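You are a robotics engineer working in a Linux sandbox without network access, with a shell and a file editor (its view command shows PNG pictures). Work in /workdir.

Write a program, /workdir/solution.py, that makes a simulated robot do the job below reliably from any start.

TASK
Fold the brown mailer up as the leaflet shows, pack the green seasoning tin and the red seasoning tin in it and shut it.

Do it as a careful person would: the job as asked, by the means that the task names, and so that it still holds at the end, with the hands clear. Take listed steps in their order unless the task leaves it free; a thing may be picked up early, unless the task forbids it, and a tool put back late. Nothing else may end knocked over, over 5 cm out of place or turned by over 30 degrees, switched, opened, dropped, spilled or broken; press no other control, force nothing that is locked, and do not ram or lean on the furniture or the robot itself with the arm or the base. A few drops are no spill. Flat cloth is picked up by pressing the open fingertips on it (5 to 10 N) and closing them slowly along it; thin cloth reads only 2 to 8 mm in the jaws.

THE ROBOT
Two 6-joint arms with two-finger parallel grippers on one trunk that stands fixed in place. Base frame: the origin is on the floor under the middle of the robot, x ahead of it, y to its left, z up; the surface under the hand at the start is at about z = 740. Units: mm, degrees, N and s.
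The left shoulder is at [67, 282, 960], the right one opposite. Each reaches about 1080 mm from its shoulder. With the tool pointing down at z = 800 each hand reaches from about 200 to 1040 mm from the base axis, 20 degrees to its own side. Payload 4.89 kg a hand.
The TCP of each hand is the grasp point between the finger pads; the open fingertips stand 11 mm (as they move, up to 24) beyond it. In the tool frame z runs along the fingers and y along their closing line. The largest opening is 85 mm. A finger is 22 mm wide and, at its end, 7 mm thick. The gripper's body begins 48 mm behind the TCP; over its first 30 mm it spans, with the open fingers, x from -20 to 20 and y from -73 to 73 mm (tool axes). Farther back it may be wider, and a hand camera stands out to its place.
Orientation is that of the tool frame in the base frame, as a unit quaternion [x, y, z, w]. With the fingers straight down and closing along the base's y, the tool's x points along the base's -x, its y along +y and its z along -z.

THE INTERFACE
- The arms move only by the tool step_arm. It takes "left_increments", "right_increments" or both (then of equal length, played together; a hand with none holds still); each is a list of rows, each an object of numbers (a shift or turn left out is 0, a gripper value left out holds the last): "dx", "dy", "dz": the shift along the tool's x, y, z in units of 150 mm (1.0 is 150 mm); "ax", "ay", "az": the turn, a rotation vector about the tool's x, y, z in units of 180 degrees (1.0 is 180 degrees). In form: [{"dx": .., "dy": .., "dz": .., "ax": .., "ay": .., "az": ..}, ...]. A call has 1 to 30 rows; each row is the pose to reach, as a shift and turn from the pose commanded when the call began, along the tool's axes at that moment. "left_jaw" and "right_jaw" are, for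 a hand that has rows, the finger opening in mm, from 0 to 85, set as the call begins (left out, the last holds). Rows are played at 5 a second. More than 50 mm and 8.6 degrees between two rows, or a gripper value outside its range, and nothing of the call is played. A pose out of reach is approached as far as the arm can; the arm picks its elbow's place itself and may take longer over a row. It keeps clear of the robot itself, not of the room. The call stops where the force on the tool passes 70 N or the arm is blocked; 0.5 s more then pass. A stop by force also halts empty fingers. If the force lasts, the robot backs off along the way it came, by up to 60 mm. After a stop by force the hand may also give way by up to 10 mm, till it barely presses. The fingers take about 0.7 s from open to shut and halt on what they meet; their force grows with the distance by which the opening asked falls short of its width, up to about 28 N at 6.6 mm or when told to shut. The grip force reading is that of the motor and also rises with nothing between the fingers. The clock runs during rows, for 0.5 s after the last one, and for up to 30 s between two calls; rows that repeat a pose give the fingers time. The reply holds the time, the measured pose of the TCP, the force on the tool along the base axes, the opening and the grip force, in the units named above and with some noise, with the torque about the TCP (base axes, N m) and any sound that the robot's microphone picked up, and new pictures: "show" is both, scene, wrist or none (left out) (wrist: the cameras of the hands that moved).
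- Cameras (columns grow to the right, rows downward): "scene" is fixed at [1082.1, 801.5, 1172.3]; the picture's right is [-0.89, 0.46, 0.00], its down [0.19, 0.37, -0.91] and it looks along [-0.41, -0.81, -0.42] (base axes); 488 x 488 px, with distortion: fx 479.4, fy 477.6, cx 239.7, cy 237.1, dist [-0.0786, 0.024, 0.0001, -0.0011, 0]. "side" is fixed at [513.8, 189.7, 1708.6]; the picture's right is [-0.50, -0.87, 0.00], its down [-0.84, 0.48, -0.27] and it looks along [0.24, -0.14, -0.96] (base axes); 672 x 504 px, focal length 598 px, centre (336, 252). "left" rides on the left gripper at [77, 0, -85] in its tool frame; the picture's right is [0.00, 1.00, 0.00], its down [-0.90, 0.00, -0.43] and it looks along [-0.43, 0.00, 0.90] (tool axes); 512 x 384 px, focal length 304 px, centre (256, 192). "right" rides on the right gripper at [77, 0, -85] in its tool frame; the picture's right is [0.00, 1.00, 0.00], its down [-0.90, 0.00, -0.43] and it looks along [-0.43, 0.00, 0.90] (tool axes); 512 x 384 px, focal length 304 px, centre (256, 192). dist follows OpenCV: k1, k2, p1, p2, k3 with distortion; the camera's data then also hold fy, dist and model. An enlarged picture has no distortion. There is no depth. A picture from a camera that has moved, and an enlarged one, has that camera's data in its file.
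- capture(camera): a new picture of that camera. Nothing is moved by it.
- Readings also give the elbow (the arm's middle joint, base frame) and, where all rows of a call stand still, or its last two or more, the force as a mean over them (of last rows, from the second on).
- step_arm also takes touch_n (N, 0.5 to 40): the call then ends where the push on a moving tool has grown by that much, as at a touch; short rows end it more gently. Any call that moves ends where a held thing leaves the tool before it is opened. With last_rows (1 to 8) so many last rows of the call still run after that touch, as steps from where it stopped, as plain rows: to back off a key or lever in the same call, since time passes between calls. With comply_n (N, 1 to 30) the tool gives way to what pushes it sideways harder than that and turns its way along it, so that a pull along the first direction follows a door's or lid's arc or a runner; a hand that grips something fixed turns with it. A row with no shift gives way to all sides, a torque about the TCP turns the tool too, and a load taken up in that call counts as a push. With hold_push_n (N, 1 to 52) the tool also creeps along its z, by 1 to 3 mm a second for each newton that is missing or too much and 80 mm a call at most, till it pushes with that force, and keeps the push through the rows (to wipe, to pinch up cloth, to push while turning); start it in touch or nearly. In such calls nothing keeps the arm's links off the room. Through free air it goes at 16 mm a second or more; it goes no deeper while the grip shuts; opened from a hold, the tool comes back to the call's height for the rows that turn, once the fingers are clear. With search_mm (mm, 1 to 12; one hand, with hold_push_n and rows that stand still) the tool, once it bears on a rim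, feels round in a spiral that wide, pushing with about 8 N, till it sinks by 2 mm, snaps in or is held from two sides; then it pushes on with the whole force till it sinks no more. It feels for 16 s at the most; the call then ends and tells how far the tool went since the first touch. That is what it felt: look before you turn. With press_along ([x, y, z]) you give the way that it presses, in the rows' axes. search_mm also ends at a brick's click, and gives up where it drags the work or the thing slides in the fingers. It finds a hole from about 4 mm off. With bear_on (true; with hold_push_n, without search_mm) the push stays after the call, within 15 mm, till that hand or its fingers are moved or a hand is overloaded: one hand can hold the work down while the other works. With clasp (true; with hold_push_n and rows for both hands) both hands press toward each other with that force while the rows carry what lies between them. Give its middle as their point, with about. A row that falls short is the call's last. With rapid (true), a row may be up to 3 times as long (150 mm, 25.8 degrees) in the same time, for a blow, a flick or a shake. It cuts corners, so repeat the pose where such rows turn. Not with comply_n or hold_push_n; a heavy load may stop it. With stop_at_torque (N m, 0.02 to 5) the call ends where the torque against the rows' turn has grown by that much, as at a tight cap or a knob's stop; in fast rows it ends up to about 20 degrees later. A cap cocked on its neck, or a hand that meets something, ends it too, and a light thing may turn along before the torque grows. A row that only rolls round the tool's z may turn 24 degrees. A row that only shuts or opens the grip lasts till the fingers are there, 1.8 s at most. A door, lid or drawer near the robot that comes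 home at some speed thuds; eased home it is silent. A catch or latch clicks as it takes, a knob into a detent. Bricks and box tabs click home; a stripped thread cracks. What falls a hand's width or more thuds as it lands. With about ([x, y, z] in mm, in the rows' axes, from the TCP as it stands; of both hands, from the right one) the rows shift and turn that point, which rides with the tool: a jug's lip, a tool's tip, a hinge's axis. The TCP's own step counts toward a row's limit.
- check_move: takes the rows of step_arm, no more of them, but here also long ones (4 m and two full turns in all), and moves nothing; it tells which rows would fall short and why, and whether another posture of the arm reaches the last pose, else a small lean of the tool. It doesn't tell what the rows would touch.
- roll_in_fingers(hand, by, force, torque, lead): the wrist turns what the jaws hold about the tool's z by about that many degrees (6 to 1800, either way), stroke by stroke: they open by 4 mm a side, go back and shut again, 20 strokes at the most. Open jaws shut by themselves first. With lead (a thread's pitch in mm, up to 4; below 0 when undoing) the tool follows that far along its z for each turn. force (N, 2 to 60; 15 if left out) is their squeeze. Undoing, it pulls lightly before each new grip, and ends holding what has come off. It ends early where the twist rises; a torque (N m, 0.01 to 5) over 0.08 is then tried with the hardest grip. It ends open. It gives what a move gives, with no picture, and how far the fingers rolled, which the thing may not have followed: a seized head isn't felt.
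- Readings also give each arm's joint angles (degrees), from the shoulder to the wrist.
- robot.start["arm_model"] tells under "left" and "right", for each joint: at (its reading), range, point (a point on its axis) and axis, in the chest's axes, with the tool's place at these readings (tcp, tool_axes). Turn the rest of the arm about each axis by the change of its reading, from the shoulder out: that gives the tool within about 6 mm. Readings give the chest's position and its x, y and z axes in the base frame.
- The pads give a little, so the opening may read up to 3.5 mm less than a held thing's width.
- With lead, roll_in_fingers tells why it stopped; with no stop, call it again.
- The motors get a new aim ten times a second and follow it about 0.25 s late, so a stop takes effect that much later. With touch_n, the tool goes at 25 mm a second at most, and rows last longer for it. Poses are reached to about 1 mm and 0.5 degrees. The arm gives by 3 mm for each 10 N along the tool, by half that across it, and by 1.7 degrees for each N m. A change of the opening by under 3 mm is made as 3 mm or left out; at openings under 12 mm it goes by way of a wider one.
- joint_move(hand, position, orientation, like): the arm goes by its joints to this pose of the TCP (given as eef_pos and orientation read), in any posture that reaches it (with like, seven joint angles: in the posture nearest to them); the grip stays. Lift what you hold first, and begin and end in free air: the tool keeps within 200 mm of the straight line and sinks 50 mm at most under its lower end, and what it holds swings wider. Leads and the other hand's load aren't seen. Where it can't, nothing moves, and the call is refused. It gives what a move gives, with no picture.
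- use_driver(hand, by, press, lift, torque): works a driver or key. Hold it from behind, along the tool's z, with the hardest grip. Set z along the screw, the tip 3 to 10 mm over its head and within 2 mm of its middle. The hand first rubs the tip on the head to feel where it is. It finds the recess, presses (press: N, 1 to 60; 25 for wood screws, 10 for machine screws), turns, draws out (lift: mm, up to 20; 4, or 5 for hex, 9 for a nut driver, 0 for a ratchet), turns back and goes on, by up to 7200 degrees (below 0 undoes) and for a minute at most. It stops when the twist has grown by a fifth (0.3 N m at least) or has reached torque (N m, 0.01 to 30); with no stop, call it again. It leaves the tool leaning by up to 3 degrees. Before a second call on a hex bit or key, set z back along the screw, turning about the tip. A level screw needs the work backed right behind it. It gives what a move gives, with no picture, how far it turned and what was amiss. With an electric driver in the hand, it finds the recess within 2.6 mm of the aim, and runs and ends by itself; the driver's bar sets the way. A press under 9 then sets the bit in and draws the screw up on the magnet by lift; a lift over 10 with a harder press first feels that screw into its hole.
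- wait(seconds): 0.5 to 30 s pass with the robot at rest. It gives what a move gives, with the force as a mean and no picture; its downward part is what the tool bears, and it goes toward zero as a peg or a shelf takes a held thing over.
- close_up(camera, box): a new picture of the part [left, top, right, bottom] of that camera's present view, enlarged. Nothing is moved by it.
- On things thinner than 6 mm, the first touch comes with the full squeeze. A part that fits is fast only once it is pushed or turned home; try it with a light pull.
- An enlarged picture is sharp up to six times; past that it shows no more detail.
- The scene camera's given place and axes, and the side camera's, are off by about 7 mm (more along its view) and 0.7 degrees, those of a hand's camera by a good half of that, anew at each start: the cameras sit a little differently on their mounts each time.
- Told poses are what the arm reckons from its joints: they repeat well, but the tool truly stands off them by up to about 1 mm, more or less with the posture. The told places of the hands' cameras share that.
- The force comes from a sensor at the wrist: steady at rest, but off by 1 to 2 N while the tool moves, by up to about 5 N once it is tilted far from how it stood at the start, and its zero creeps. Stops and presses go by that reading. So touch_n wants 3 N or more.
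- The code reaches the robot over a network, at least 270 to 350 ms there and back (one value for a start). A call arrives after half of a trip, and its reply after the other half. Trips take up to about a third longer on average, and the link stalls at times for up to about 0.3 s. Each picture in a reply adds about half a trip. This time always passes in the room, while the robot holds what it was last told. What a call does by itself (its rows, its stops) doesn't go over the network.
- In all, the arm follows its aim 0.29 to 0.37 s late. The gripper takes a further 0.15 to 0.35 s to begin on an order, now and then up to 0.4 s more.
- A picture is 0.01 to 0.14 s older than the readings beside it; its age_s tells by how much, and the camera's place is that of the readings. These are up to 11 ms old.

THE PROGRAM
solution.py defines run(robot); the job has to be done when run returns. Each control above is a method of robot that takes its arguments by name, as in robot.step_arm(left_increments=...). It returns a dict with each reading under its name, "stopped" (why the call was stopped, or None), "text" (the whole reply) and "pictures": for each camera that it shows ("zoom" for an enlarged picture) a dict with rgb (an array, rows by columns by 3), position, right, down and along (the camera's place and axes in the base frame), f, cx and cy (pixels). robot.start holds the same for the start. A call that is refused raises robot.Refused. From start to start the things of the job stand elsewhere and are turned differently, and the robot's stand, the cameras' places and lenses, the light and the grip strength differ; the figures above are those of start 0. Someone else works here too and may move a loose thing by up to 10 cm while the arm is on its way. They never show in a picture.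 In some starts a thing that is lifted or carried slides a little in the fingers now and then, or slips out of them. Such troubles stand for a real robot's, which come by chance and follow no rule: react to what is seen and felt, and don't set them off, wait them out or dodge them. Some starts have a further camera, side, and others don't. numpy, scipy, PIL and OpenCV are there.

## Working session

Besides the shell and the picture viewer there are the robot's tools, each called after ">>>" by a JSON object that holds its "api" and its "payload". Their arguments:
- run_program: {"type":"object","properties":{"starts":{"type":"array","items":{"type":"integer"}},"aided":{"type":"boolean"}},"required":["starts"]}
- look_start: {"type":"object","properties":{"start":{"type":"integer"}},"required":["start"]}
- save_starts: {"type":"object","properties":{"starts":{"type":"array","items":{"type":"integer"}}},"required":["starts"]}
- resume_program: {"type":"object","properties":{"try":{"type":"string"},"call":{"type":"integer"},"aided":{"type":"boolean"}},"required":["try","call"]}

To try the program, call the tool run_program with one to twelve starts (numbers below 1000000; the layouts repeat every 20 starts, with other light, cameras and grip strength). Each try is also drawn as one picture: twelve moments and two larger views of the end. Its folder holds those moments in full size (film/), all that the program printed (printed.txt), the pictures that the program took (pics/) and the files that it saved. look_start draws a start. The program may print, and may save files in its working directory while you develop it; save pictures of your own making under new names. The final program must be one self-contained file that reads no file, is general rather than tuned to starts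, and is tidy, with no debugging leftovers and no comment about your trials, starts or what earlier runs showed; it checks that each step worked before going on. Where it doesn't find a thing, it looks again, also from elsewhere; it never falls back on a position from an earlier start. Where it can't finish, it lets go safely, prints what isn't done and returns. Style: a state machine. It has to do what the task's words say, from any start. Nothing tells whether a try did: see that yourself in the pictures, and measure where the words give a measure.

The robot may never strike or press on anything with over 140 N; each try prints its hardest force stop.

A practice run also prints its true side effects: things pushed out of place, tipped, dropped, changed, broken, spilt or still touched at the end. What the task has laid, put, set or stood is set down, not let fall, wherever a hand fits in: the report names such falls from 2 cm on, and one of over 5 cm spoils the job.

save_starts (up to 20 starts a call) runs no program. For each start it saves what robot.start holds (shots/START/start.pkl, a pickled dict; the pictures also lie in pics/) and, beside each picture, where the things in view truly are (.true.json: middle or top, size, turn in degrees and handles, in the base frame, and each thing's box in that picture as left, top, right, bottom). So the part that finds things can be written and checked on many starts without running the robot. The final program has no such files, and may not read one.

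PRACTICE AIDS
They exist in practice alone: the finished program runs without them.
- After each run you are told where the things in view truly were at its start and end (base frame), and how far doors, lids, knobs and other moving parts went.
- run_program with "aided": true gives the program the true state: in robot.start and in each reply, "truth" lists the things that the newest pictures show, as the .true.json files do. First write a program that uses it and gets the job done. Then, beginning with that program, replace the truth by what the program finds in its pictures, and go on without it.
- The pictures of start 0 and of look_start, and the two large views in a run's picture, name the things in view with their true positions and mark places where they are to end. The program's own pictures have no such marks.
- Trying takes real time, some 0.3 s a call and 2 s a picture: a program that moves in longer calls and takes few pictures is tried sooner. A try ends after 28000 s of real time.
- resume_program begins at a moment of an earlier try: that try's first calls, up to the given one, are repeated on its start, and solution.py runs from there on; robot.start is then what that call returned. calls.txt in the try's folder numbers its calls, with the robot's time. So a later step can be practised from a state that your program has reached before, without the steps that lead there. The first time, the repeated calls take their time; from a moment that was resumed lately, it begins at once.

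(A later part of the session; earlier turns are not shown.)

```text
truly, at the start (base frame, mm): brown mailer middle [775.0, 242.0, 741.0], turned -56.0 degrees; seasoning tin middle [594.0, -17.0, 756.0], turned -24.0 degrees; brown mailer inside top [779.0, 245.0, 743.0], turned -56.0 degrees; seasoning tin middle [634.0, 74.0, 756.0], turned -24.0 degrees; brown mailer left inner wall middle [666.0, 403.0, 741.0], turned to -0.0 degrees (shut 90.0, open 0.0); brown mailer left front ear middle [642.0, 289.0, 741.0], turned to -0.0 degrees (shut 90.0, open 0.0); brown mailer left wall top middle [685.0, 374.0, 741.0], turned to -0.0 degrees (shut 90.0, open 0.0); brown mailer left outer wall middle [705.0, 346.0, 741.0], turned to -0.0 degrees (shut 90.0, open 0.0); prep board middle [614.0, 28.0, 743.0], turned -24.0 degrees; brown mailer left back ear middle [781.0, 384.0, 741.0], turned to 0.0 degrees (shut 90.0, open 0.0); brown mailer front wall middle [705.0, 194.0, 741.0], turned to 0.0 degrees (shut 90.0, open 0.0); brown mailer right front ear middle [770.0, 101.0, 741.0], turned to -0.0 degrees (shut 90.0, open 0.0); brown mailer left lid wing middle [856.0, 425.0, 741.0], turned to 0.0 degrees (shut 90.0, open 0.0); brown mailer back wall middle [846.0, 291.0, 741.0], turned to -0.0 degrees (shut 90.0, open 0.0); mailer leaflet middle [931.0, -53.0, 873.0], turned -152.0 degrees
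truly, at the end (base frame, mm): brown mailer middle [775.0, 242.0, 741.0], turned -56.0 degrees; seasoning tin middle [594.0, -17.0, 756.0], turned -24.0 degrees; brown mailer inside top [779.0, 245.0, 743.0], turned -56.0 degrees; seasoning tin middle [634.0, 74.0, 756.0], turned -24.0 degrees; brown mailer front wall middle [705.0, 194.0, 741.0], turned to 0.0 degrees (shut 90.0, open 0.0); prep board middle [614.0, 28.0, 743.0], turned -24.0 degrees; brown mailer right front ear middle [770.0, 101.0, 741.0], turned to -0.0 degrees (shut 90.0, open 0.0); brown mailer left front ear middle [642.0, 289.0, 741.0], turned to -0.0 degrees (shut 90.0, open 0.0); brown mailer right outer wall middle [846.0, 139.0, 741.0], turned to -0.0 degrees (shut 90.0, open 0.0); brown mailer right wall top middle [865.0, 110.0, 741.0], turned to 0.0 degrees (shut 90.0, open 0.0); brown mailer right inner wall middle [885.0, 82.0, 741.0], turned to 0.0 degrees (shut 90.0, open 0.0); mailer leaflet middle [931.0, -53.0, 873.0], turned -152.0 degrees; brown mailer left outer wall middle [705.0, 346.0, 741.0], turned to -0.0 degrees (shut 90.0, open 0.0); brown mailer back wall middle [846.0, 291.0, 741.0], turned to -0.0 degrees (shut 90.0, open 0.0); brown mailer right back ear middle [909.0, 196.0, 741.0], turned to 0.0 degrees (shut 90.0, open 0.0); brown mailer left wall top middle [685.0, 374.0, 741.0], turned to -0.0 degrees (shut 90.0, open 0.0)
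truly, parts that move: brown mailer left inner wall turns from 90 (shut) to 0 (open) degrees: -0 at the start, -0 to -0 on the way, -0 at the end; brown mailer left front ear turns from 90 (shut) to 0 (open) degrees: -0 at the start, -0 to -0 on the way, -0 at the end; brown mailer left wall top turns from 90 (shut) to 0 (open) degrees: -0 at the start, -0 to -0 on the way, -0 at the end; brown mailer left outer wall turns from 90 (shut) to 0 (open) degrees: -0 at the start, -0 to -0 on the way, -0 at the end; brown mailer left back ear turns from 90 (shut) to 0 (open) degrees: 0 at the start, 0 to 0 on the way, 0 at the end; brown mailer front wall turns from 90 (shut) to 0 (open) degrees: 0 at the start, 0 to 0 on the way, 0 at the end; brown mailer right front ear turns from 90 (shut) to 0 (open) degrees: -0 at the start, -0 to -0 on the way, -0 at the end; brown mailer left lid wing turns from 90 (shut) to 0 (open) degrees: 0 at the start, 0 to 0 on the way, 0 at the end
Traceback (most recent call last):
  File "solution.py", line 2273, in run
    try: job.run()
         ~~~~~~~^^
  File "solution.py", line 1573, in run
    action()
    ~~~~~~^^
  File "solution.py", line 2263, in go
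    try: action()
         ~~~~~~^^
  File "solution.py", line 1711, in survey
    self.see_mailer()
    ~~~~~~~~~~~~~~~^^
  File "solution.py", line 1651, in see_mailer
    self.find("mailer", hands, lambda: place(self.box, outline_of(self.folds)), self.measure_mailer, wish, **options)
    ~~~~~~~~~^^^^^^^^^^^^^^^^^^^^^^^^^^^^^^^^^^^^^^^^^^^^^^^^^^^^^^^^^^^^^^^^^^^^^^^^^^^^^^^^^^^^^^^^^^^^^^^^^^^^^^^^
  File "solution.py", line 1642, in find
    moved, plain = measure(picture, doubt)
                   ~~~~~~~^^^^^^^^^^^^^^^^
  File "solution.py", line 1656, in measure_mailer
    box, plain, folds = self.eyes.mailer(picture, self.box, self.folds, self.outcomes, self.firm, doubt)
                        ~~~~~~~~~~~~~~~~^^^^^^^^^^^^^^^^^^^^^^^^^^^^^^^^^^^^^^^^^^^^^^^^^^^^^^^^^^^^^^^^
  File "solution.py", line 2286, in outer
    note = ' prior off %.0f ' % offset(a[0], r[0]) * (offset(a[0], r[0]) > 7) + ' '.join('%s(%s)' % (short({n: v}) or short({n: 9})[:-1] + '0', '%.0f' % fresh[FULL[n]]['now'] if FULL[n] in fresh else '') for n, v in r[2].items())
           ~~~~~~~~~~~~~~~~~~~~~~~~~~~~~~~~~~~~~~~~^~~~~~~~~~~~~~~~~~~~~~~~~~
TypeError: can't multiply sequence by non-int of type 'numpy.bool'

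start 31: the program crashed; ended at 37 s after 17 calls; force stops 0; side effects: none; picture: runs/072_start31/film.png
truly, at the start (base frame, mm): brown mailer middle [760.0, 51.0, 741.0], turned -156.0 degrees; seasoning tin middle [537.0, -138.0, 756.0], turned -166.0 degrees; brown mailer inside top [762.0, 47.0, 743.0], turned -156.0 degrees; seasoning tin middle [562.0, -235.0, 756.0], turned -166.0 degrees; brown mailer right front ear middle [622.0, 83.0, 741.0], turned to -0.0 degrees (shut 90.0, open 0.0); brown mailer right wall top middle [613.0, -13.0, 741.0], turned to 0.0 degrees (shut 90.0, open 0.0); brown mailer right inner wall middle [582.0, -27.0, 741.0], turned to 0.0 degrees (shut 90.0, open 0.0); brown mailer right outer wall middle [645.0, 1.0, 741.0], turned to -0.0 degrees (shut 90.0, open 0.0); brown mailer right lid wing middle [731.0, -147.0, 741.0], turned to 0.0 degrees (shut 90.0, open 0.0); prep board middle [550.0, -187.0, 743.0], turned -166.0 degrees; brown mailer front wall middle [726.0, 129.0, 741.0], turned to 0.0 degrees (shut 90.0, open 0.0); brown mailer tuck flap middle [860.0, -178.0, 741.0], turned to -0.0 degrees (shut 90.0, open 0.0); brown mailer right back ear middle [689.0, -72.0, 741.0], turned to 0.0 degrees (shut 90.0, open 0.0); brown mailer lid middle [828.0, -105.0, 741.0], turned to -0.0 degrees (shut 90.0, open 0.0); brown mailer left front ear middle [831.0, 173.0, 741.0], turned to -0.0 degrees (shut 90.0, open 0.0); brown mailer back wall middle [794.0, -28.0, 741.0], turned to -0.0 degrees (shut 90.0, open 0.0)
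truly, at the end (base frame, mm): brown mailer middle [760.0, 51.0, 741.0], turned -156.0 degrees; seasoning tin middle [537.0, -138.0, 756.0], turned -166.0 degrees; brown mailer inside top [762.0, 47.0, 743.0], turned -156.0 degrees; seasoning tin middle [562.0, -235.0, 756.0], turned -166.0 degrees; brown mailer front wall middle [726.0, 129.0, 741.0], turned to 0.0 degrees (shut 90.0, open 0.0); brown mailer right outer wall middle [645.0, 1.0, 741.0], turned to -0.0 degrees (shut 90.0, open 0.0); brown mailer back wall middle [794.0, -28.0, 741.0], turned to -0.0 degrees (shut 90.0, open 0.0); brown mailer right front ear middle [622.0, 83.0, 741.0], turned to -0.0 degrees (shut 90.0, open 0.0); brown mailer right back ear middle [689.0, -72.0, 741.0], turned to 0.0 degrees (shut 90.0, open 0.0); brown mailer right wall top middle [613.0, -13.0, 741.0], turned to 0.0 degrees (shut 90.0, open 0.0); brown mailer left outer wall middle [875.0, 101.0, 741.0], turned to -0.0 degrees (shut 90.0, open 0.0); brown mailer left front ear middle [831.0, 173.0, 741.0], turned to -0.0 degrees (shut 90.0, open 0.0); brown mailer right inner wall middle [582.0, -27.0, 741.0], turned to 0.0 degrees (shut 90.0, open 0.0); brown mailer left back ear middle [898.0, 19.0, 741.0], turned to 0.0 degrees (shut 90.0, open 0.0); brown mailer lid middle [828.0, -105.0, 741.0], turned to -0.0 degrees (shut 90.0, open 0.0); brown mailer left wall top middle [907.0, 115.0, 741.0], turned to 0.0 degrees (shut 90.0, open 0.0)
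truly, parts that move: brown mailer right front ear turns from 90 (shut) to 0 (open) degrees: -0 at the start, -0 to -0 on the way, -0 at the end; brown mailer right wall top turns from 90 (shut) to 0 (open) degrees: 0 at the start, 0 to 0 on the way, 0 at the end; brown mailer right inner wall turns from 90 (shut) to 0 (open) degrees: 0 at the start, 0 to 0 on the way, 0 at the end; brown mailer right outer wall turns from 90 (shut) to 0 (open) degrees: -0 at the start, -0 to -0 on the way, -0 at the end; brown mailer right lid wing turns from 90 (shut) to 0 (open) degrees: 0 at the start, 0 to 0 on the way, 0 at the end; brown mailer front wall turns from 90 (shut) to 0 (open) degrees: 0 at the start, 0 to 0 on the way, 0 at the end; brown mailer tuck flap turns from 90 (shut) to 0 (open) degrees: -0 at the start, -0 to -0 on the way, -0 at the end; brown mailer right back ear turns from 90 (shut) to 0 (open) degrees: 0 at the start, 0 to 0 on the way, 0 at the end
Traceback (most recent call last):
  File "solution.py", line 2273, in run
    try: job.run()
         ~~~~~~~^^
  File "solution.py", line 1573, in run
    action()
    ~~~~~~^^
  File "solution.py", line 2263, in go
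    try: action()
         ~~~~~~^^
  File "solution.py", line 1711, in survey
    self.see_mailer()
    ~~~~~~~~~~~~~~~^^
  File "solution.py", line 1651, in see_mailer
    self.find("mailer", hands, lambda: place(self.box, outline_of(self.folds)), self.measure_mailer, wish, **options)
    ~~~~~~~~~^^^^^^^^^^^^^^^^^^^^^^^^^^^^^^^^^^^^^^^^^^^^^^^^^^^^^^^^^^^^^^^^^^^^^^^^^^^^^^^^^^^^^^^^^^^^^^^^^^^^^^^^
  File "solution.py", line 1642, in find
    moved, plain = measure(picture, doubt)
                   ~~~~~~~^^^^^^^^^^^^^^^^
  File "solution.py", line 1656, in measure_mailer
    box, plain, folds = self.eyes.mailer(picture, self.box, self.folds, self.outcomes, self.firm, doubt)
                        ~~~~~~~~~~~~~~~~^^^^^^^^^^^^^^^^^^^^^^^^^^^^^^^^^^^^^^^^^^^^^^^^^^^^^^^^^^^^^^^^
  File "solution.py", line 2286, in outer
    note = ' prior off %.0f ' % offset(a[0], r[0]) * (offset(a[0], r[0]) > 7) + ' '.join('%s(%s)' % (short({n: v}) or short({n: 9})[:-1] + '0', '%.0f' % fresh[FULL[n]]['now'] if FULL[n] in fresh else '') for n, v in r[2].items())
           ~~~~~~~~~~~~~~~~~~~~~~~~~~~~~~~~~~~~~~~~^~~~~~~~~~~~~~~~~~~~~~~~~~
TypeError: can't multiply sequence by non-int of type 'numpy.bool'

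start 32: the program crashed; ended at 41 s after 19 calls; force stops 0; side effects: none; picture: runs/072_start32/film.png
truly, at the start (base frame, mm): brown mailer middle [435.0, 636.0, 741.0], turned -81.0 degrees; seasoning tin middle [473.0, 200.0, 756.0], turned -55.0 degrees; brown mailer inside top [439.0, 637.0, 743.0], turned -81.0 degrees; seasoning tin middle [555.0, 256.0, 756.0], turned -55.0 degrees; brown mailer back wall middle [519.0, 650.0, 741.0], turned to -0.0 degrees (shut 90.0, open 0.0); brown mailer right back ear middle [536.0, 538.0, 741.0], turned to 0.0 degrees (shut 90.0, open 0.0); brown mailer lid middle [602.0, 664.0, 741.0], turned to -0.0 degrees (shut 90.0, open 0.0); brown mailer right outer wall middle [455.0, 513.0, 741.0], turned to -0.0 degrees (shut 90.0, open 0.0); brown mailer right lid wing middle [619.0, 560.0, 741.0], turned to 0.0 degrees (shut 90.0, open 0.0); prep board middle [514.0, 228.0, 743.0], turned -56.0 degrees; brown mailer right wall top middle [461.0, 478.0, 741.0], turned to 0.0 degrees (shut 90.0, open 0.0); brown mailer left back ear middle [499.0, 762.0, 741.0], turned to 0.0 degrees (shut 90.0, open 0.0); brown mailer front wall middle [351.0, 622.0, 741.0], turned to 0.0 degrees (shut 90.0, open 0.0); brown mailer left lid wing middle [585.0, 768.0, 741.0], turned to 0.0 degrees (shut 90.0, open 0.0); brown mailer right front ear middle [370.0, 510.0, 741.0], turned to -0.0 degrees (shut 90.0, open 0.0); brown mailer left outer wall middle [414.0, 759.0, 741.0], turned to -0.0 degrees (shut 90.0, open 0.0)
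truly, at the end (base frame, mm): brown mailer middle [435.0, 636.0, 741.0], turned -81.0 degrees; seasoning tin middle [473.0, 200.0, 756.0], turned -55.0 degrees; brown mailer inside top [439.0, 637.0, 743.0], turned -81.0 degrees; seasoning tin middle [555.0, 256.0, 756.0], turned -55.0 degrees; brown mailer back wall middle [519.0, 650.0, 741.0], turned to -0.0 degrees (shut 90.0, open 0.0); brown mailer right back ear middle [536.0, 538.0, 741.0], turned to 0.0 degrees (shut 90.0, open 0.0); brown mailer right outer wall middle [455.0, 513.0, 741.0], turned to -0.0 degrees (shut 90.0, open 0.0); brown mailer front wall middle [351.0, 622.0, 741.0], turned to 0.0 degrees (shut 90.0, open 0.0); brown mailer lid middle [602.0, 664.0, 741.0], turned to -0.0 degrees (shut 90.0, open 0.0); brown mailer right wall top middle [461.0, 478.0, 741.0], turned to 0.0 degrees (shut 90.0, open 0.0); brown mailer left back ear middle [499.0, 762.0, 741.0], turned to 0.0 degrees (shut 90.0, open 0.0); brown mailer right front ear middle [370.0, 510.0, 741.0], turned to -0.0 degrees (shut 90.0, open 0.0); brown mailer left outer wall middle [414.0, 759.0, 741.0], turned to -0.0 degrees (shut 90.0, open 0.0); brown mailer right lid wing middle [619.0, 560.0, 741.0], turned to 0.0 degrees (shut 90.0, open 0.0); brown mailer right inner wall middle [467.0, 445.0, 741.0], turned to 0.0 degrees (shut 90.0, open 0.0); brown mailer left front ear middle [333.0, 734.0, 741.0], turned to -0.0 degrees (shut 90.0, open 0.0)
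truly, parts that move: brown mailer back wall turns from 90 (shut) to 0 (open) degrees: -0 at the start, -0 to -0 on the way, -0 at the end; brown mailer right back ear turns from 90 (shut) to 0 (open) degrees: 0 at the start, 0 to 0 on the way, 0 at the end; brown mailer lid turns from 90 (shut) to 0 (open) degrees: -0 at the start, -0 to -0 on the way, -0 at the end; brown mailer right outer wall turns from 90 (shut) to 0 (open) degrees: -0 at the start, -0 to -0 on the way, -0 at the end; brown mailer right lid wing turns from 90 (shut) to 0 (open) degrees: 0 at the start, 0 to 0 on the way, 0 at the end; brown mailer right wall top turns from 90 (shut) to 0 (open) degrees: 0 at the start, 0 to 0 on the way, 0 at the end; brown mailer left back ear turns from 90 (shut) to 0 (open) degrees: 0 at the start, 0 to 0 on the way, 0 at the end; brown mailer front wall turns from 90 (shut) to 0 (open) degrees: 0 at the start, 0 to 0 on the way, 0 at the end
Traceback (most recent call last):
  File "solution.py", line 2273, in run
    try: job.run()
         ~~~~~~~^^
  File "solution.py", line 1573, in run
    action()
    ~~~~~~^^
  File "solution.py", line 2263, in go
    try: action()
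         ~~~~~~^^
  File "solution.py", line 1711, in survey
    self.see_mailer()
    ~~~~~~~~~~~~~~~^^
  File "solution.py", line 1651, in see_mailer
    self.find("mailer", hands, lambda: place(self.box, outline_of(self.folds)), self.measure_mailer, wish, **options)
    ~~~~~~~~~^^^^^^^^^^^^^^^^^^^^^^^^^^^^^^^^^^^^^^^^^^^^^^^^^^^^^^^^^^^^^^^^^^^^^^^^^^^^^^^^^^^^^^^^^^^^^^^^^^^^^^^^
  File "solution.py", line 1642, in find
    moved, plain = measure(picture, doubt)
                   ~~~~~~~^^^^^^^^^^^^^^^^
  File "solution.py", line 1656, in measure_mailer
    box, plain, folds = self.eyes.mailer(picture, self.box, self.folds, self.outcomes, self.firm, doubt)
                        ~~~~~~~~~~~~~~~~^^^^^^^^^^^^^^^^^^^^^^^^^^^^^^^^^^^^^^^^^^^^^^^^^^^^^^^^^^^^^^^^
  File "solution.py", line 2286, in outer
    note = ' prior off %.0f ' % offset(a[0], r[0]) * (offset(a[0], r[0]) > 7) + ' '.join('%s(%s)' % (short({n: v}) or short({n: 9})[:-1] + '0', '%.0f' % fresh[FULL[n]]['now'] if FULL[n] in fresh else '') for n, v in r[2].items())
           ~~~~~~~~~~~~~~~~~~~~~~~~~~~~~~~~~~~~~~~~^~~~~~~~~~~~~~~~~~~~~~~~~~
TypeError: can't multiply sequence by non-int of type 'numpy.bool'

start 34: the program crashed; ended at 36 s after 17 calls; force stops 0; side effects: none; picture: runs/072_start34/film.png
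truly, at the start (base frame, mm): brown mailer middle [800.0, 112.0, 741.0], turned -136.0 degrees; seasoning tin middle [664.0, -176.0, 756.0], turned -173.0 degrees; brown mailer inside top [803.0, 109.0, 743.0], turned -136.0 degrees; seasoning tin middle [677.0, -275.0, 756.0], turned -173.0 degrees; brown mailer front wall middle [741.0, 173.0, 741.0], turned to 0.0 degrees (shut 90.0, open 0.0); brown mailer right front ear middle [660.0, 94.0, 741.0], turned to -0.0 degrees (shut 90.0, open 0.0); brown mailer left front ear middle [824.0, 251.0, 741.0], turned to -0.0 degrees (shut 90.0, open 0.0); prep board middle [670.0, -225.0, 743.0], turned -173.0 degrees; brown mailer right outer wall middle [710.0, 26.0, 741.0], turned to -0.0 degrees (shut 90.0, open 0.0); brown mailer left outer wall middle [891.0, 198.0, 741.0], turned to -0.0 degrees (shut 90.0, open 0.0); brown mailer right wall top middle [685.0, 1.0, 741.0], turned to 0.0 degrees (shut 90.0, open 0.0); brown mailer left wall top middle [916.0, 222.0, 741.0], turned to 0.0 degrees (shut 90.0, open 0.0); brown mailer back wall middle [859.0, 50.0, 741.0], turned to -0.0 degrees (shut 90.0, open 0.0); brown mailer right inner wall middle [660.0, -22.0, 741.0], turned to 0.0 degrees (shut 90.0, open 0.0); brown mailer left inner wall middle [940.0, 246.0, 741.0], turned to 0.0 degrees (shut 90.0, open 0.0); brown mailer right back ear middle [776.0, -28.0, 741.0], turned to 0.0 degrees (shut 90.0, open 0.0)
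truly, at the end (base frame, mm): brown mailer middle [800.0, 112.0, 741.0], turned -136.0 degrees; seasoning tin middle [664.0, -176.0, 756.0], turned -173.0 degrees; brown mailer inside top [803.0, 109.0, 743.0], turned -136.0 degrees; seasoning tin middle [677.0, -275.0, 756.0], turned -173.0 degrees; brown mailer front wall middle [741.0, 173.0, 741.0], turned to 0.0 degrees (shut 90.0, open 0.0); brown mailer back wall middle [859.0, 50.0, 741.0], turned to -0.0 degrees (shut 90.0, open 0.0); brown mailer right outer wall middle [710.0, 26.0, 741.0], turned to -0.0 degrees (shut 90.0, open 0.0); brown mailer right front ear middle [660.0, 94.0, 741.0], turned to -0.0 degrees (shut 90.0, open 0.0); brown mailer left outer wall middle [891.0, 198.0, 741.0], turned to -0.0 degrees (shut 90.0, open 0.0); brown mailer left front ear middle [824.0, 251.0, 741.0], turned to -0.0 degrees (shut 90.0, open 0.0); brown mailer right back ear middle [776.0, -28.0, 741.0], turned to 0.0 degrees (shut 90.0, open 0.0); brown mailer right wall top middle [685.0, 1.0, 741.0], turned to 0.0 degrees (shut 90.0, open 0.0); brown mailer left back ear middle [940.0, 130.0, 741.0], turned to 0.0 degrees (shut 90.0, open 0.0); brown mailer left wall top middle [916.0, 222.0, 741.0], turned to 0.0 degrees (shut 90.0, open 0.0); brown mailer right inner wall middle [660.0, -22.0, 741.0], turned to 0.0 degrees (shut 90.0, open 0.0); brown mailer lid middle [917.0, -11.0, 741.0], turned to -0.0 degrees (shut 90.0, open 0.0)
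truly, parts that move: brown mailer front wall turns from 90 (shut) to 0 (open) degrees: 0 at the start, 0 to 0 on the way, 0 at the end; brown mailer right front ear turns from 90 (shut) to 0 (open) degrees: -0 at the start, -0 to -0 on the way, -0 at the end; brown mailer left front ear turns from 90 (shut) to 0 (open) degrees: -0 at the start, -0 to -0 on the way, -0 at the end; brown mailer right outer wall turns from 90 (shut) to 0 (open) degrees: -0 at the start, -0 to -0 on the way, -0 at the end; brown mailer left outer wall turns from 90 (shut) to 0 (open) degrees: -0 at the start, -0 to -0 on the way, -0 at the end; brown mailer right wall top turns from 90 (shut) to 0 (open) degrees: 0 at the start, 0 to 0 on the way, 0 at the end; brown mailer left wall top turns from 90 (shut) to 0 (open) degrees: 0 at the start, 0 to 0 on the way, 0 at the end; brown mailer back wall turns from 90 (shut) to 0 (open) degrees: -0 at the start, -0 to -0 on the way, -0 at the end
Traceback (most recent call last):
  File "solution.py", line 2273, in run
    try: job.run()
         ~~~~~~~^^
  File "solution.py", line 1573, in run
    action()
    ~~~~~~^^
  File "solution.py", line 2263, in go
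    try: action()
         ~~~~~~^^
  File "solution.py", line 1711, in survey
    self.see_mailer()
    ~~~~~~~~~~~~~~~^^
  File "solution.py", line 1651, in see_mailer
    self.find("mailer", hands, lambda: place(self.box, outline_of(self.folds)), self.measure_mailer, wish, **options)
    ~~~~~~~~~^^^^^^^^^^^^^^^^^^^^^^^^^^^^^^^^^^^^^^^^^^^^^^^^^^^^^^^^^^^^^^^^^^^^^^^^^^^^^^^^^^^^^^^^^^^^^^^^^^^^^^^^
  File "solution.py", line 1642, in find
    moved, plain = measure(picture, doubt)
                   ~~~~~~~^^^^^^^^^^^^^^^^
  File "solution.py", line 1656, in measure_mailer
    box, plain, folds = self.eyes.mailer(picture, self.box, self.folds, self.outcomes, self.firm, doubt)
                        ~~~~~~~~~~~~~~~~^^^^^^^^^^^^^^^^^^^^^^^^^^^^^^^^^^^^^^^^^^^^^^^^^^^^^^^^^^^^^^^^
  File "solution.py", line 2286, in outer
    note = ' prior off %.0f ' % offset(a[0], r[0]) * (offset(a[0], r[0]) > 7) + ' '.join('%s(%s)' % (short({n: v}) or short({n: 9})[:-1] + '0', '%.0f' % fresh[FULL[n]]['now'] if FULL[n] in fresh else '') for n, v in r[2].items())
           ~~~~~~~~~~~~~~~~~~~~~~~~~~~~~~~~~~~~~~~~^~~~~~~~~~~~~~~~~~~~~~~~~~
TypeError: can't multiply sequence by non-int of type 'numpy.bool'

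start 36: the program crashed; ended at 38 s after 17 calls; force stops 0; side effects: none; picture: runs/072_start36/film.png
truly, at the start (base frame, mm): brown mailer middle [420.0, 658.0, 741.0], turned -84.0 degrees; seasoning tin middle [465.0, 324.0, 756.0], turned -136.0 degrees; brown mailer inside top [424.0, 658.0, 743.0], turned -84.0 degrees; seasoning tin middle [534.0, 252.0, 756.0], turned -136.0 degrees; brown mailer left inner wall middle [401.0, 851.0, 741.0], turned to 0.0 degrees (shut 90.0, open 0.0); brown mailer left wall top middle [404.0, 817.0, 741.0], turned to 0.0 degrees (shut 90.0, open 0.0); prep board middle [499.0, 288.0, 743.0], turned -136.0 degrees; brown mailer left outer wall middle [408.0, 782.0, 741.0], turned to -0.0 degrees (shut 90.0, open 0.0); brown mailer left front ear middle [325.0, 763.0, 741.0], turned to -0.0 degrees (shut 90.0, open 0.0); brown mailer left back ear middle [493.0, 779.0, 741.0], turned to 0.0 degrees (shut 90.0, open 0.0); brown mailer front wall middle [335.0, 650.0, 741.0], turned to 0.0 degrees (shut 90.0, open 0.0); brown mailer left lid wing middle [578.0, 779.0, 741.0], turned to 0.0 degrees (shut 90.0, open 0.0); brown mailer back wall middle [505.0, 666.0, 741.0], turned to -0.0 degrees (shut 90.0, open 0.0)
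truly, at the end (base frame, mm): brown mailer middle [420.0, 658.0, 741.0], turned -84.0 degrees; seasoning tin middle [465.0, 324.0, 756.0], turned -136.0 degrees; brown mailer inside top [424.0, 658.0, 743.0], turned -84.0 degrees; seasoning tin middle [534.0, 252.0, 756.0], turned -136.0 degrees; brown mailer back wall middle [505.0, 666.0, 741.0], turned to -0.0 degrees (shut 90.0, open 0.0); brown mailer front wall middle [335.0, 650.0, 741.0], turned to 0.0 degrees (shut 90.0, open 0.0); brown mailer right back ear middle [515.0, 553.0, 741.0], turned to 0.0 degrees (shut 90.0, open 0.0); brown mailer right outer wall middle [432.0, 534.0, 741.0], turned to -0.0 degrees (shut 90.0, open 0.0); brown mailer left back ear middle [493.0, 779.0, 741.0], turned to 0.0 degrees (shut 90.0, open 0.0); brown mailer left outer wall middle [408.0, 782.0, 741.0], turned to -0.0 degrees (shut 90.0, open 0.0); brown mailer lid middle [589.0, 675.0, 741.0], turned to -0.0 degrees (shut 90.0, open 0.0); brown mailer right front ear middle [347.0, 537.0, 741.0], turned to -0.0 degrees (shut 90.0, open 0.0); brown mailer right wall top middle [436.0, 499.0, 741.0], turned to 0.0 degrees (shut 90.0, open 0.0); brown mailer left front ear middle [325.0, 763.0, 741.0], turned to -0.0 degrees (shut 90.0, open 0.0); brown mailer left wall top middle [404.0, 817.0, 741.0], turned to 0.0 degrees (shut 90.0, open 0.0); brown mailer right lid wing middle [599.0, 570.0, 741.0], turned to 0.0 degrees (shut 90.0, open 0.0)
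truly, parts that move: brown mailer left inner wall turns from 90 (shut) to 0 (open) degrees: 0 at the start, 0 to 0 on the way, 0 at the end; brown mailer left wall top turns from 90 (shut) to 0 (open) degrees: 0 at the start, 0 to 0 on the way, 0 at the end; brown mailer left outer wall turns from 90 (shut) to 0 (open) degrees: -0 at the start, -0 to -0 on the way, -0 at the end; brown mailer left front ear turns from 90 (shut) to 0 (open) degrees: -0 at the start, -0 to -0 on the way, -0 at the end; brown mailer left back ear turns from 90 (shut) to 0 (open) degrees: 0 at the start, 0 to 0 on the way, 0 at the end; brown mailer front wall turns from 90 (shut) to 0 (open) degrees: 0 at the start, 0 to 0 on the way, 0 at the end; brown mailer left lid wing turns from 90 (shut) to 0 (open) degrees: 0 at the start, 0 to 0 on the way, 0 at the end; brown mailer back wall turns from 90 (shut) to 0 (open) degrees: -0 at the start, -0 to -0 on the way, -0 at the end
Traceback (most recent call last):
  File "solution.py", line 2273, in run
    try: job.run()
         ~~~~~~~^^
  File "solution.py", line 1573, in run
    action()
    ~~~~~~^^
  File "solution.py", line 2263, in go
    try: action()
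         ~~~~~~^^
  File "solution.py", line 1711, in survey
    self.see_mailer()
    ~~~~~~~~~~~~~~~^^
  File "solution.py", line 1651, in see_mailer
    self.find("mailer", hands, lambda: place(self.box, outline_of(self.folds)), self.measure_mailer, wish, **options)
    ~~~~~~~~~^^^^^^^^^^^^^^^^^^^^^^^^^^^^^^^^^^^^^^^^^^^^^^^^^^^^^^^^^^^^^^^^^^^^^^^^^^^^^^^^^^^^^^^^^^^^^^^^^^^^^^^^
  File "solution.py", line 1642, in find
    moved, plain = measure(picture, doubt)
                   ~~~~~~~^^^^^^^^^^^^^^^^
  File "solution.py", line 1656, in measure_mailer
    box, plain, folds = self.eyes.mailer(picture, self.box, self.folds, self.outcomes, self.firm, doubt)
                        ~~~~~~~~~~~~~~~~^^^^^^^^^^^^^^^^^^^^^^^^^^^^^^^^^^^^^^^^^^^^^^^^^^^^^^^^^^^^^^^^
  File "solution.py", line 2286, in outer
    note = ' prior off %.0f ' % offset(a[0], r[0]) * (offset(a[0], r[0]) > 7) + ' '.join('%s(%s)' % (short({n: v}) or short({n: 9})[:-1] + '0', '%.0f' % fresh[FULL[n]]['now'] if FULL[n] in fresh else '') for n, v in r[2].items())
           ~~~~~~~~~~~~~~~~~~~~~~~~~~~~~~~~~~~~~~~~^~~~~~~~~~~~~~~~~~~~~~~~~~
TypeError: can't multiply sequence by non-int of type 'numpy.bool'

start 37: the program crashed; ended at 39 s after 17 calls; force stops 0; side effects: none; picture: runs/072_start37/film.png
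truly, at the start (base frame, mm): brown mailer middle [394.0, 575.0, 741.0], turned -68.0 degrees; seasoning tin middle [481.0, 201.0, 756.0], turned 116.0 degrees; brown mailer inside top [397.0, 577.0, 743.0], turned -68.0 degrees; seasoning tin middle [391.0, 157.0, 756.0], turned 116.0 degrees; prep board middle [436.0, 179.0, 743.0], turned 116.0 degrees; brown mailer left inner wall middle [320.0, 755.0, 741.0], turned to 0.0 degrees (shut 90.0, open 0.0); brown mailer left wall top middle [333.0, 723.0, 741.0], turned to 0.0 degrees (shut 90.0, open 0.0); brown mailer left outer wall middle [346.0, 691.0, 741.0], turned to -0.0 degrees (shut 90.0, open 0.0); brown mailer left front ear middle [273.0, 649.0, 741.0], turned to -0.0 degrees (shut 90.0, open 0.0); brown mailer right inner wall middle [467.0, 396.0, 741.0], turned to 0.0 degrees (shut 90.0, open 0.0); brown mailer left back ear middle [428.0, 713.0, 741.0], turned to 0.0 degrees (shut 90.0, open 0.0)
truly, at the end (base frame, mm): brown mailer middle [394.0, 575.0, 741.0], turned -68.0 degrees; seasoning tin middle [481.0, 201.0, 756.0], turned 116.0 degrees; brown mailer inside top [397.0, 577.0, 743.0], turned -68.0 degrees; seasoning tin middle [391.0, 157.0, 756.0], turned 116.0 degrees; brown mailer front wall middle [315.0, 543.0, 741.0], turned to 0.0 degrees (shut 90.0, open 0.0); brown mailer back wall middle [473.0, 608.0, 741.0], turned to -0.0 degrees (shut 90.0, open 0.0); brown mailer right outer wall middle [441.0, 460.0, 741.0], turned to -0.0 degrees (shut 90.0, open 0.0); brown mailer right front ear middle [359.0, 438.0, 741.0], turned to -0.0 degrees (shut 90.0, open 0.0); brown mailer right back ear middle [515.0, 502.0, 741.0], turned to 0.0 degrees (shut 90.0, open 0.0);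 brown mailer right wall top middle [454.0, 428.0, 741.0], turned to 0.0 degrees (shut 90.0, open 0.0); brown mailer left outer wall middle [346.0, 691.0, 741.0], turned to -0.0 degrees (shut 90.0, open 0.0); brown mailer left front ear middle [273.0, 649.0, 741.0], turned to -0.0 degrees (shut 90.0, open 0.0); brown mailer left back ear middle [428.0, 713.0, 741.0], turned to 0.0 degrees (shut 90.0, open 0.0); brown mailer right inner wall middle [467.0, 396.0, 741.0], turned to 0.0 degrees (shut 90.0, open 0.0); brown mailer left wall top middle [333.0, 723.0, 741.0], turned to 0.0 degrees (shut 90.0, open 0.0); brown mailer lid middle [550.0, 640.0, 741.0], turned to -0.0 degrees (shut 90.0, open 0.0)
truly, parts that move: brown mailer left inner wall turns from 90 (shut) to 0 (open) degrees: 0 at the start, 0 to 0 on the way, 0 at the end; brown mailer left wall top turns from 90 (shut) to 0 (open) degrees: 0 at the start, 0 to 0 on the way, 0 at the end; brown mailer left outer wall turns from 90 (shut) to 0 (open) degrees: -0 at the start, -0 to -0 on the way, -0 at the end; brown mailer left front ear turns from 90 (shut) to 0 (open) degrees: -0 at the start, -0 to -0 on the way, -0 at the end; brown mailer right inner wall turns from 90 (shut) to 0 (open) degrees: 0 at the start, 0 to 0 on the way, 0 at the end; brown mailer left back ear turns from 90 (shut) to 0 (open) degrees: 0 at the start, 0 to 0 on the way, 0 at the end; brown mailer front wall turns from 90 (shut) to 0 (open) degrees: 0 at the start, 0 to 0 on the way, 0 at the end; brown mailer back wall turns from 90 (shut) to 0 (open) degrees: -0 at the start, -0 to -0 on the way, -0 at the end
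Traceback (most recent call last):
  File "solution.py", line 2273, in run
    try: job.run()
         ~~~~~~~^^
  File "solution.py", line 1573, in run
    action()
    ~~~~~~^^
  File "solution.py", line 2263, in go
    try: action()
         ~~~~~~^^
  File "solution.py", line 1711, in survey
    self.see_mailer()
    ~~~~~~~~~~~~~~~^^
  File "solution.py", line 1651, in see_mailer
    self.find("mailer", hands, lambda: place(self.box, outline_of(self.folds)), self.measure_mailer, wish, **options)
    ~~~~~~~~~^^^^^^^^^^^^^^^^^^^^^^^^^^^^^^^^^^^^^^^^^^^^^^^^^^^^^^^^^^^^^^^^^^^^^^^^^^^^^^^^^^^^^^^^^^^^^^^^^^^^^^^^
  File "solution.py", line 1642, in find
    moved, plain = measure(picture, doubt)
                   ~~~~~~~^^^^^^^^^^^^^^^^
  File "solution.py", line 1656, in measure_mailer
    box, plain, folds = self.eyes.mailer(picture, self.box, self.folds, self.outcomes, self.firm, doubt)
                        ~~~~~~~~~~~~~~~~^^^^^^^^^^^^^^^^^^^^^^^^^^^^^^^^^^^^^^^^^^^^^^^^^^^^^^^^^^^^^^^^
  File "solution.py", line 2286, in outer
    note = ' prior off %.0f ' % offset(a[0], r[0]) * (offset(a[0], r[0]) > 7) + ' '.join('%s(%s)' % (short({n: v}) or short({n: 9})[:-1] + '0', '%.0f' % fresh[FULL[n]]['now'] if FULL[n] in fresh else '') for n, v in r[2].items())
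           ~~~~~~~~~~~~~~~~~~~~~~~~~~~~~~~~~~~~~~~~^~~~~~~~~~~~~~~~~~~~~~~~~~
TypeError: can't multiply sequence by non-int of type 'numpy.bool'

start 38: the program crashed; ended at 34 s after 17 calls; force stops 0; side effects: none; picture: runs/072_start38/film.png
truly, at the start (base frame, mm): brown mailer middle [801.0, 184.0, 741.0], turned -161.0 degrees; seasoning tin middle [550.0, -139.0, 756.0], turned -103.0 degrees; brown mailer inside top [802.0, 180.0, 743.0], turned -161.0 degrees; seasoning tin middle [647.0, -162.0, 756.0], turned -103.0 degrees; brown mailer right front ear middle [666.0, 227.0, 741.0], turned to -0.0 degrees (shut 90.0, open 0.0); prep board middle [598.0, -150.0, 743.0], turned -103.0 degrees; brown mailer front wall middle [773.0, 265.0, 741.0], turned to 0.0 degrees (shut 90.0, open 0.0); brown mailer right outer wall middle [682.0, 144.0, 741.0], turned to -0.0 degrees (shut 90.0, open 0.0); brown mailer right wall top middle [649.0, 132.0, 741.0], turned to 0.0 degrees (shut 90.0, open 0.0); brown mailer right inner wall middle [617.0, 121.0, 741.0], turned to 0.0 degrees (shut 90.0, open 0.0); brown mailer left front ear middle [881.0, 300.0, 741.0], turned to -0.0 degrees (shut 90.0, open 0.0); brown mailer right back ear middle [720.0, 68.0, 741.0], turned to 0.0 degrees (shut 90.0, open 0.0); brown mailer back wall middle [828.0, 103.0, 741.0], turned to -0.0 degrees (shut 90.0, open 0.0); brown mailer left outer wall middle [919.0, 224.0, 741.0], turned to -0.0 degrees (shut 90.0, open 0.0); brown mailer right lid wing middle [756.0, -10.0, 741.0], turned to 0.0 degrees (shut 90.0, open 0.0)
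truly, at the end (base frame, mm): brown mailer middle [801.0, 184.0, 741.0], turned -161.0 degrees; seasoning tin middle [550.0, -139.0, 756.0], turned -103.0 degrees; brown mailer inside top [802.0, 180.0, 743.0], turned -161.0 degrees; seasoning tin middle [647.0, -162.0, 756.0], turned -103.0 degrees; brown mailer front wall middle [773.0, 265.0, 741.0], turned to 0.0 degrees (shut 90.0, open 0.0); brown mailer right outer wall middle [682.0, 144.0, 741.0], turned to -0.0 degrees (shut 90.0, open 0.0); brown mailer right front ear middle [666.0, 227.0, 741.0], turned to -0.0 degrees (shut 90.0, open 0.0); brown mailer back wall middle [828.0, 103.0, 741.0], turned to -0.0 degrees (shut 90.0, open 0.0); brown mailer right wall top middle [649.0, 132.0, 741.0], turned to 0.0 degrees (shut 90.0, open 0.0); brown mailer right back ear middle [720.0, 68.0, 741.0], turned to 0.0 degrees (shut 90.0, open 0.0); brown mailer left outer wall middle [919.0, 224.0, 741.0], turned to -0.0 degrees (shut 90.0, open 0.0); brown mailer left front ear middle [881.0, 300.0, 741.0], turned to -0.0 degrees (shut 90.0, open 0.0); brown mailer right inner wall middle [617.0, 121.0, 741.0], turned to 0.0 degrees (shut 90.0, open 0.0); brown mailer left back ear middle [935.0, 141.0, 741.0], turned to 0.0 degrees (shut 90.0, open 0.0); brown mailer lid middle [855.0, 24.0, 741.0], turned to -0.0 degrees (shut 90.0, open 0.0); brown mailer left wall top middle [952.0, 236.0, 741.0], turned to 0.0 degrees (shut 90.0, open 0.0)
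truly, parts that move: brown mailer right front ear turns from 90 (shut) to 0 (open) degrees: -0 at the start, -0 to -0 on the way, -0 at the end; brown mailer front wall turns from 90 (shut) to 0 (open) degrees: 0 at the start, 0 to 0 on the way, 0 at the end; brown mailer right outer wall turns from 90 (shut) to 0 (open) degrees: -0 at the start, -0 to -0 on the way, -0 at the end; brown mailer right wall top turns from 90 (shut) to 0 (open) degrees: 0 at the start, 0 to 0 on the way, 0 at the end; brown mailer right inner wall turns from 90 (shut) to 0 (open) degrees: 0 at the start, 0 to 0 on the way, 0 at the end; brown mailer left front ear turns from 90 (shut) to 0 (open) degrees: -0 at the start, -0 to -0 on the way, -0 at the end; brown mailer right back ear turns from 90 (shut) to 0 (open) degrees: 0 at the start, 0 to 0 on the way, 0 at the end; brown mailer back wall turns from 90 (shut) to 0 (open) degrees: -0 at the start, -0 to -0 on the way, -0 at the end
Traceback (most recent call last):
  File "solution.py", line 2273, in run
    try: job.run()
         ~~~~~~~^^
  File "solution.py", line 1573, in run
    action()
    ~~~~~~^^
  File "solution.py", line 2263, in go
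    try: action()
         ~~~~~~^^
  File "solution.py", line 1711, in survey
    self.see_mailer()
    ~~~~~~~~~~~~~~~^^
  File "solution.py", line 1651, in see_mailer
    self.find("mailer", hands, lambda: place(self.box, outline_of(self.folds)), self.measure_mailer, wish, **options)
    ~~~~~~~~~^^^^^^^^^^^^^^^^^^^^^^^^^^^^^^^^^^^^^^^^^^^^^^^^^^^^^^^^^^^^^^^^^^^^^^^^^^^^^^^^^^^^^^^^^^^^^^^^^^^^^^^^
  File "solution.py", line 1642, in find
    moved, plain = measure(picture, doubt)
                   ~~~~~~~^^^^^^^^^^^^^^^^
  File "solution.py", line 1656, in measure_mailer
    box, plain, folds = self.eyes.mailer(picture, self.box, self.folds, self.outcomes, self.firm, doubt)
                        ~~~~~~~~~~~~~~~~^^^^^^^^^^^^^^^^^^^^^^^^^^^^^^^^^^^^^^^^^^^^^^^^^^^^^^^^^^^^^^^^
  File "solution.py", line 2286, in outer
    note = ' prior off %.0f ' % offset(a[0], r[0]) * (offset(a[0], r[0]) > 7) + ' '.join('%s(%s)' % (short({n: v}) or short({n: 9})[:-1] + '0', '%.0f' % fresh[FULL[n]]['now'] if FULL[n] in fresh else '') for n, v in r[2].items())
           ~~~~~~~~~~~~~~~~~~~~~~~~~~~~~~~~~~~~~~~~^~~~~~~~~~~~~~~~~~~~~~~~~~
TypeError: can't multiply sequence by non-int of type 'numpy.bool'

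start 39: the program crashed; ended at 37 s after 17 calls; force stops 0; side effects: none; picture: runs/072_start39/film.png
truly, at the start (base frame, mm): brown mailer middle [755.0, 68.0, 741.0], turned -74.0 degrees; seasoning tin middle [629.0, -246.0, 756.0], turned 16.0 degrees; brown mailer inside top [759.0, 69.0, 743.0], turned -74.0 degrees; seasoning tin middle [602.0, -149.0, 756.0], turned 16.0 degrees; brown mailer left front ear middle [643.0, 154.0, 741.0], turned to -0.0 degrees (shut 90.0, open 0.0); brown mailer left wall top middle [710.0, 222.0, 741.0], turned to 0.0 degrees (shut 90.0, open 0.0); brown mailer left outer wall middle [720.0, 188.0, 741.0], turned to -0.0 degrees (shut 90.0, open 0.0); brown mailer left inner wall middle [701.0, 255.0, 741.0], turned to 0.0 degrees (shut 90.0, open 0.0); brown mailer left back ear middle [804.0, 201.0, 741.0], turned to 0.0 degrees (shut 90.0, open 0.0); brown mailer front wall middle [674.0, 44.0, 741.0], turned to 0.0 degrees (shut 90.0, open 0.0); prep board middle [615.0, -198.0, 743.0], turned 16.0 degrees; brown mailer back wall middle [838.0, 92.0, 741.0], turned to -0.0 degrees (shut 90.0, open 0.0); brown mailer left lid wing middle [889.0, 217.0, 741.0], turned to 0.0 degrees (shut 90.0, open 0.0); brown mailer right front ear middle [707.0, -65.0, 741.0], turned to -0.0 degrees (shut 90.0, open 0.0); brown mailer lid middle [918.0, 116.0, 741.0], turned to -0.0 degrees (shut 90.0, open 0.0); brown mailer right outer wall middle [790.0, -52.0, 741.0], turned to -0.0 degrees (shut 90.0, open 0.0)
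truly, at the end (base frame, mm): brown mailer middle [755.0, 68.0, 741.0], turned -74.0 degrees; seasoning tin middle [629.0, -246.0, 756.0], turned 16.0 degrees; brown mailer inside top [759.0, 69.0, 743.0], turned -74.0 degrees; seasoning tin middle [602.0, -149.0, 756.0], turned 16.0 degrees; brown mailer front wall middle [674.0, 44.0, 741.0], turned to 0.0 degrees (shut 90.0, open 0.0); brown mailer right front ear middle [707.0, -65.0, 741.0], turned to -0.0 degrees (shut 90.0, open 0.0); brown mailer left front ear middle [643.0, 154.0, 741.0], turned to -0.0 degrees (shut 90.0, open 0.0); brown mailer right outer wall middle [790.0, -52.0, 741.0], turned to -0.0 degrees (shut 90.0, open 0.0); brown mailer right wall top middle [800.0, -85.0, 741.0], turned to 0.0 degrees (shut 90.0, open 0.0); prep board middle [615.0, -198.0, 743.0], turned 16.0 degrees; brown mailer left outer wall middle [720.0, 188.0, 741.0], turned to -0.0 degrees (shut 90.0, open 0.0); brown mailer right inner wall middle [810.0, -118.0, 741.0], turned to 0.0 degrees (shut 90.0, open 0.0); brown mailer back wall middle [838.0, 92.0, 741.0], turned to -0.0 degrees (shut 90.0, open 0.0); brown mailer left wall top middle [710.0, 222.0, 741.0], turned to 0.0 degrees (shut 90.0, open 0.0); brown mailer right back ear middle [868.0, -17.0, 741.0], turned to 0.0 degrees (shut 90.0, open 0.0); brown mailer left inner wall middle [701.0, 255.0, 741.0], turned to 0.0 degrees (shut 90.0, open 0.0)
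truly, parts that move: brown mailer left front ear turns from 90 (shut) to 0 (open) degrees: -0 at the start, -0 to -0 on the way, -0 at the end; brown mailer left wall top turns from 90 (shut) to 0 (open) degrees: 0 at the start, 0 to 0 on the way, 0 at the end; brown mailer left outer wall turns from 90 (shut) to 0 (open) degrees: -0 at the start, -0 to -0 on the way, -0 at the end; brown mailer left inner wall turns from 90 (shut) to 0 (open) degrees: 0 at the start, 0 to 0 on the way, 0 at the end; brown mailer left back ear turns from 90 (shut) to 0 (open) degrees: 0 at the start, 0 to 0 on the way, 0 at the end; brown mailer front wall turns from 90 (shut) to 0 (open) degrees: 0 at the start, 0 to 0 on the way, 0 at the end; brown mailer back wall turns from 90 (shut) to 0 (open) degrees: -0 at the start, -0 to -0 on the way, -0 at the end; brown mailer left lid wing turns from 90 (shut) to 0 (open) degrees: 0 at the start, 0 to 0 on the way, 0 at the end
Traceback (most recent call last):
  File "solution.py", line 2273, in run
    try: job.run()
         ~~~~~~~^^
  File "solution.py", line 1573, in run
    action()
    ~~~~~~^^
  File "solution.py", line 2263, in go
    try: action()
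         ~~~~~~^^
  File "solution.py", line 1711, in survey
    self.see_mailer()
    ~~~~~~~~~~~~~~~^^
  File "solution.py", line 1651, in see_mailer
    self.find("mailer", hands, lambda: place(self.box, outline_of(self.folds)), self.measure_mailer, wish, **options)
    ~~~~~~~~~^^^^^^^^^^^^^^^^^^^^^^^^^^^^^^^^^^^^^^^^^^^^^^^^^^^^^^^^^^^^^^^^^^^^^^^^^^^^^^^^^^^^^^^^^^^^^^^^^^^^^^^^
  File "solution.py", line 1642, in find
    moved, plain = measure(picture, doubt)
                   ~~~~~~~^^^^^^^^^^^^^^^^
  File "solution.py", line 1656, in measure_mailer
    box, plain, folds = self.eyes.mailer(picture, self.box, self.folds, self.outcomes, self.firm, doubt)
                        ~~~~~~~~~~~~~~~~^^^^^^^^^^^^^^^^^^^^^^^^^^^^^^^^^^^^^^^^^^^^^^^^^^^^^^^^^^^^^^^^
  File "solution.py", line 2286, in outer
    note = ' prior off %.0f ' % offset(a[0], r[0]) * (offset(a[0], r[0]) > 7) + ' '.join('%s(%s)' % (short({n: v}) or short({n: 9})[:-1] + '0', '%.0f' % fresh[FULL[n]]['now'] if FULL[n] in fresh else '') for n, v in r[2].items())
           ~~~~~~~~~~~~~~~~~~~~~~~~~~~~~~~~~~~~~~~~^~~~~~~~~~~~~~~~~~~~~~~~~~
TypeError: can't multiply sequence by non-int of type 'numpy.bool'
```

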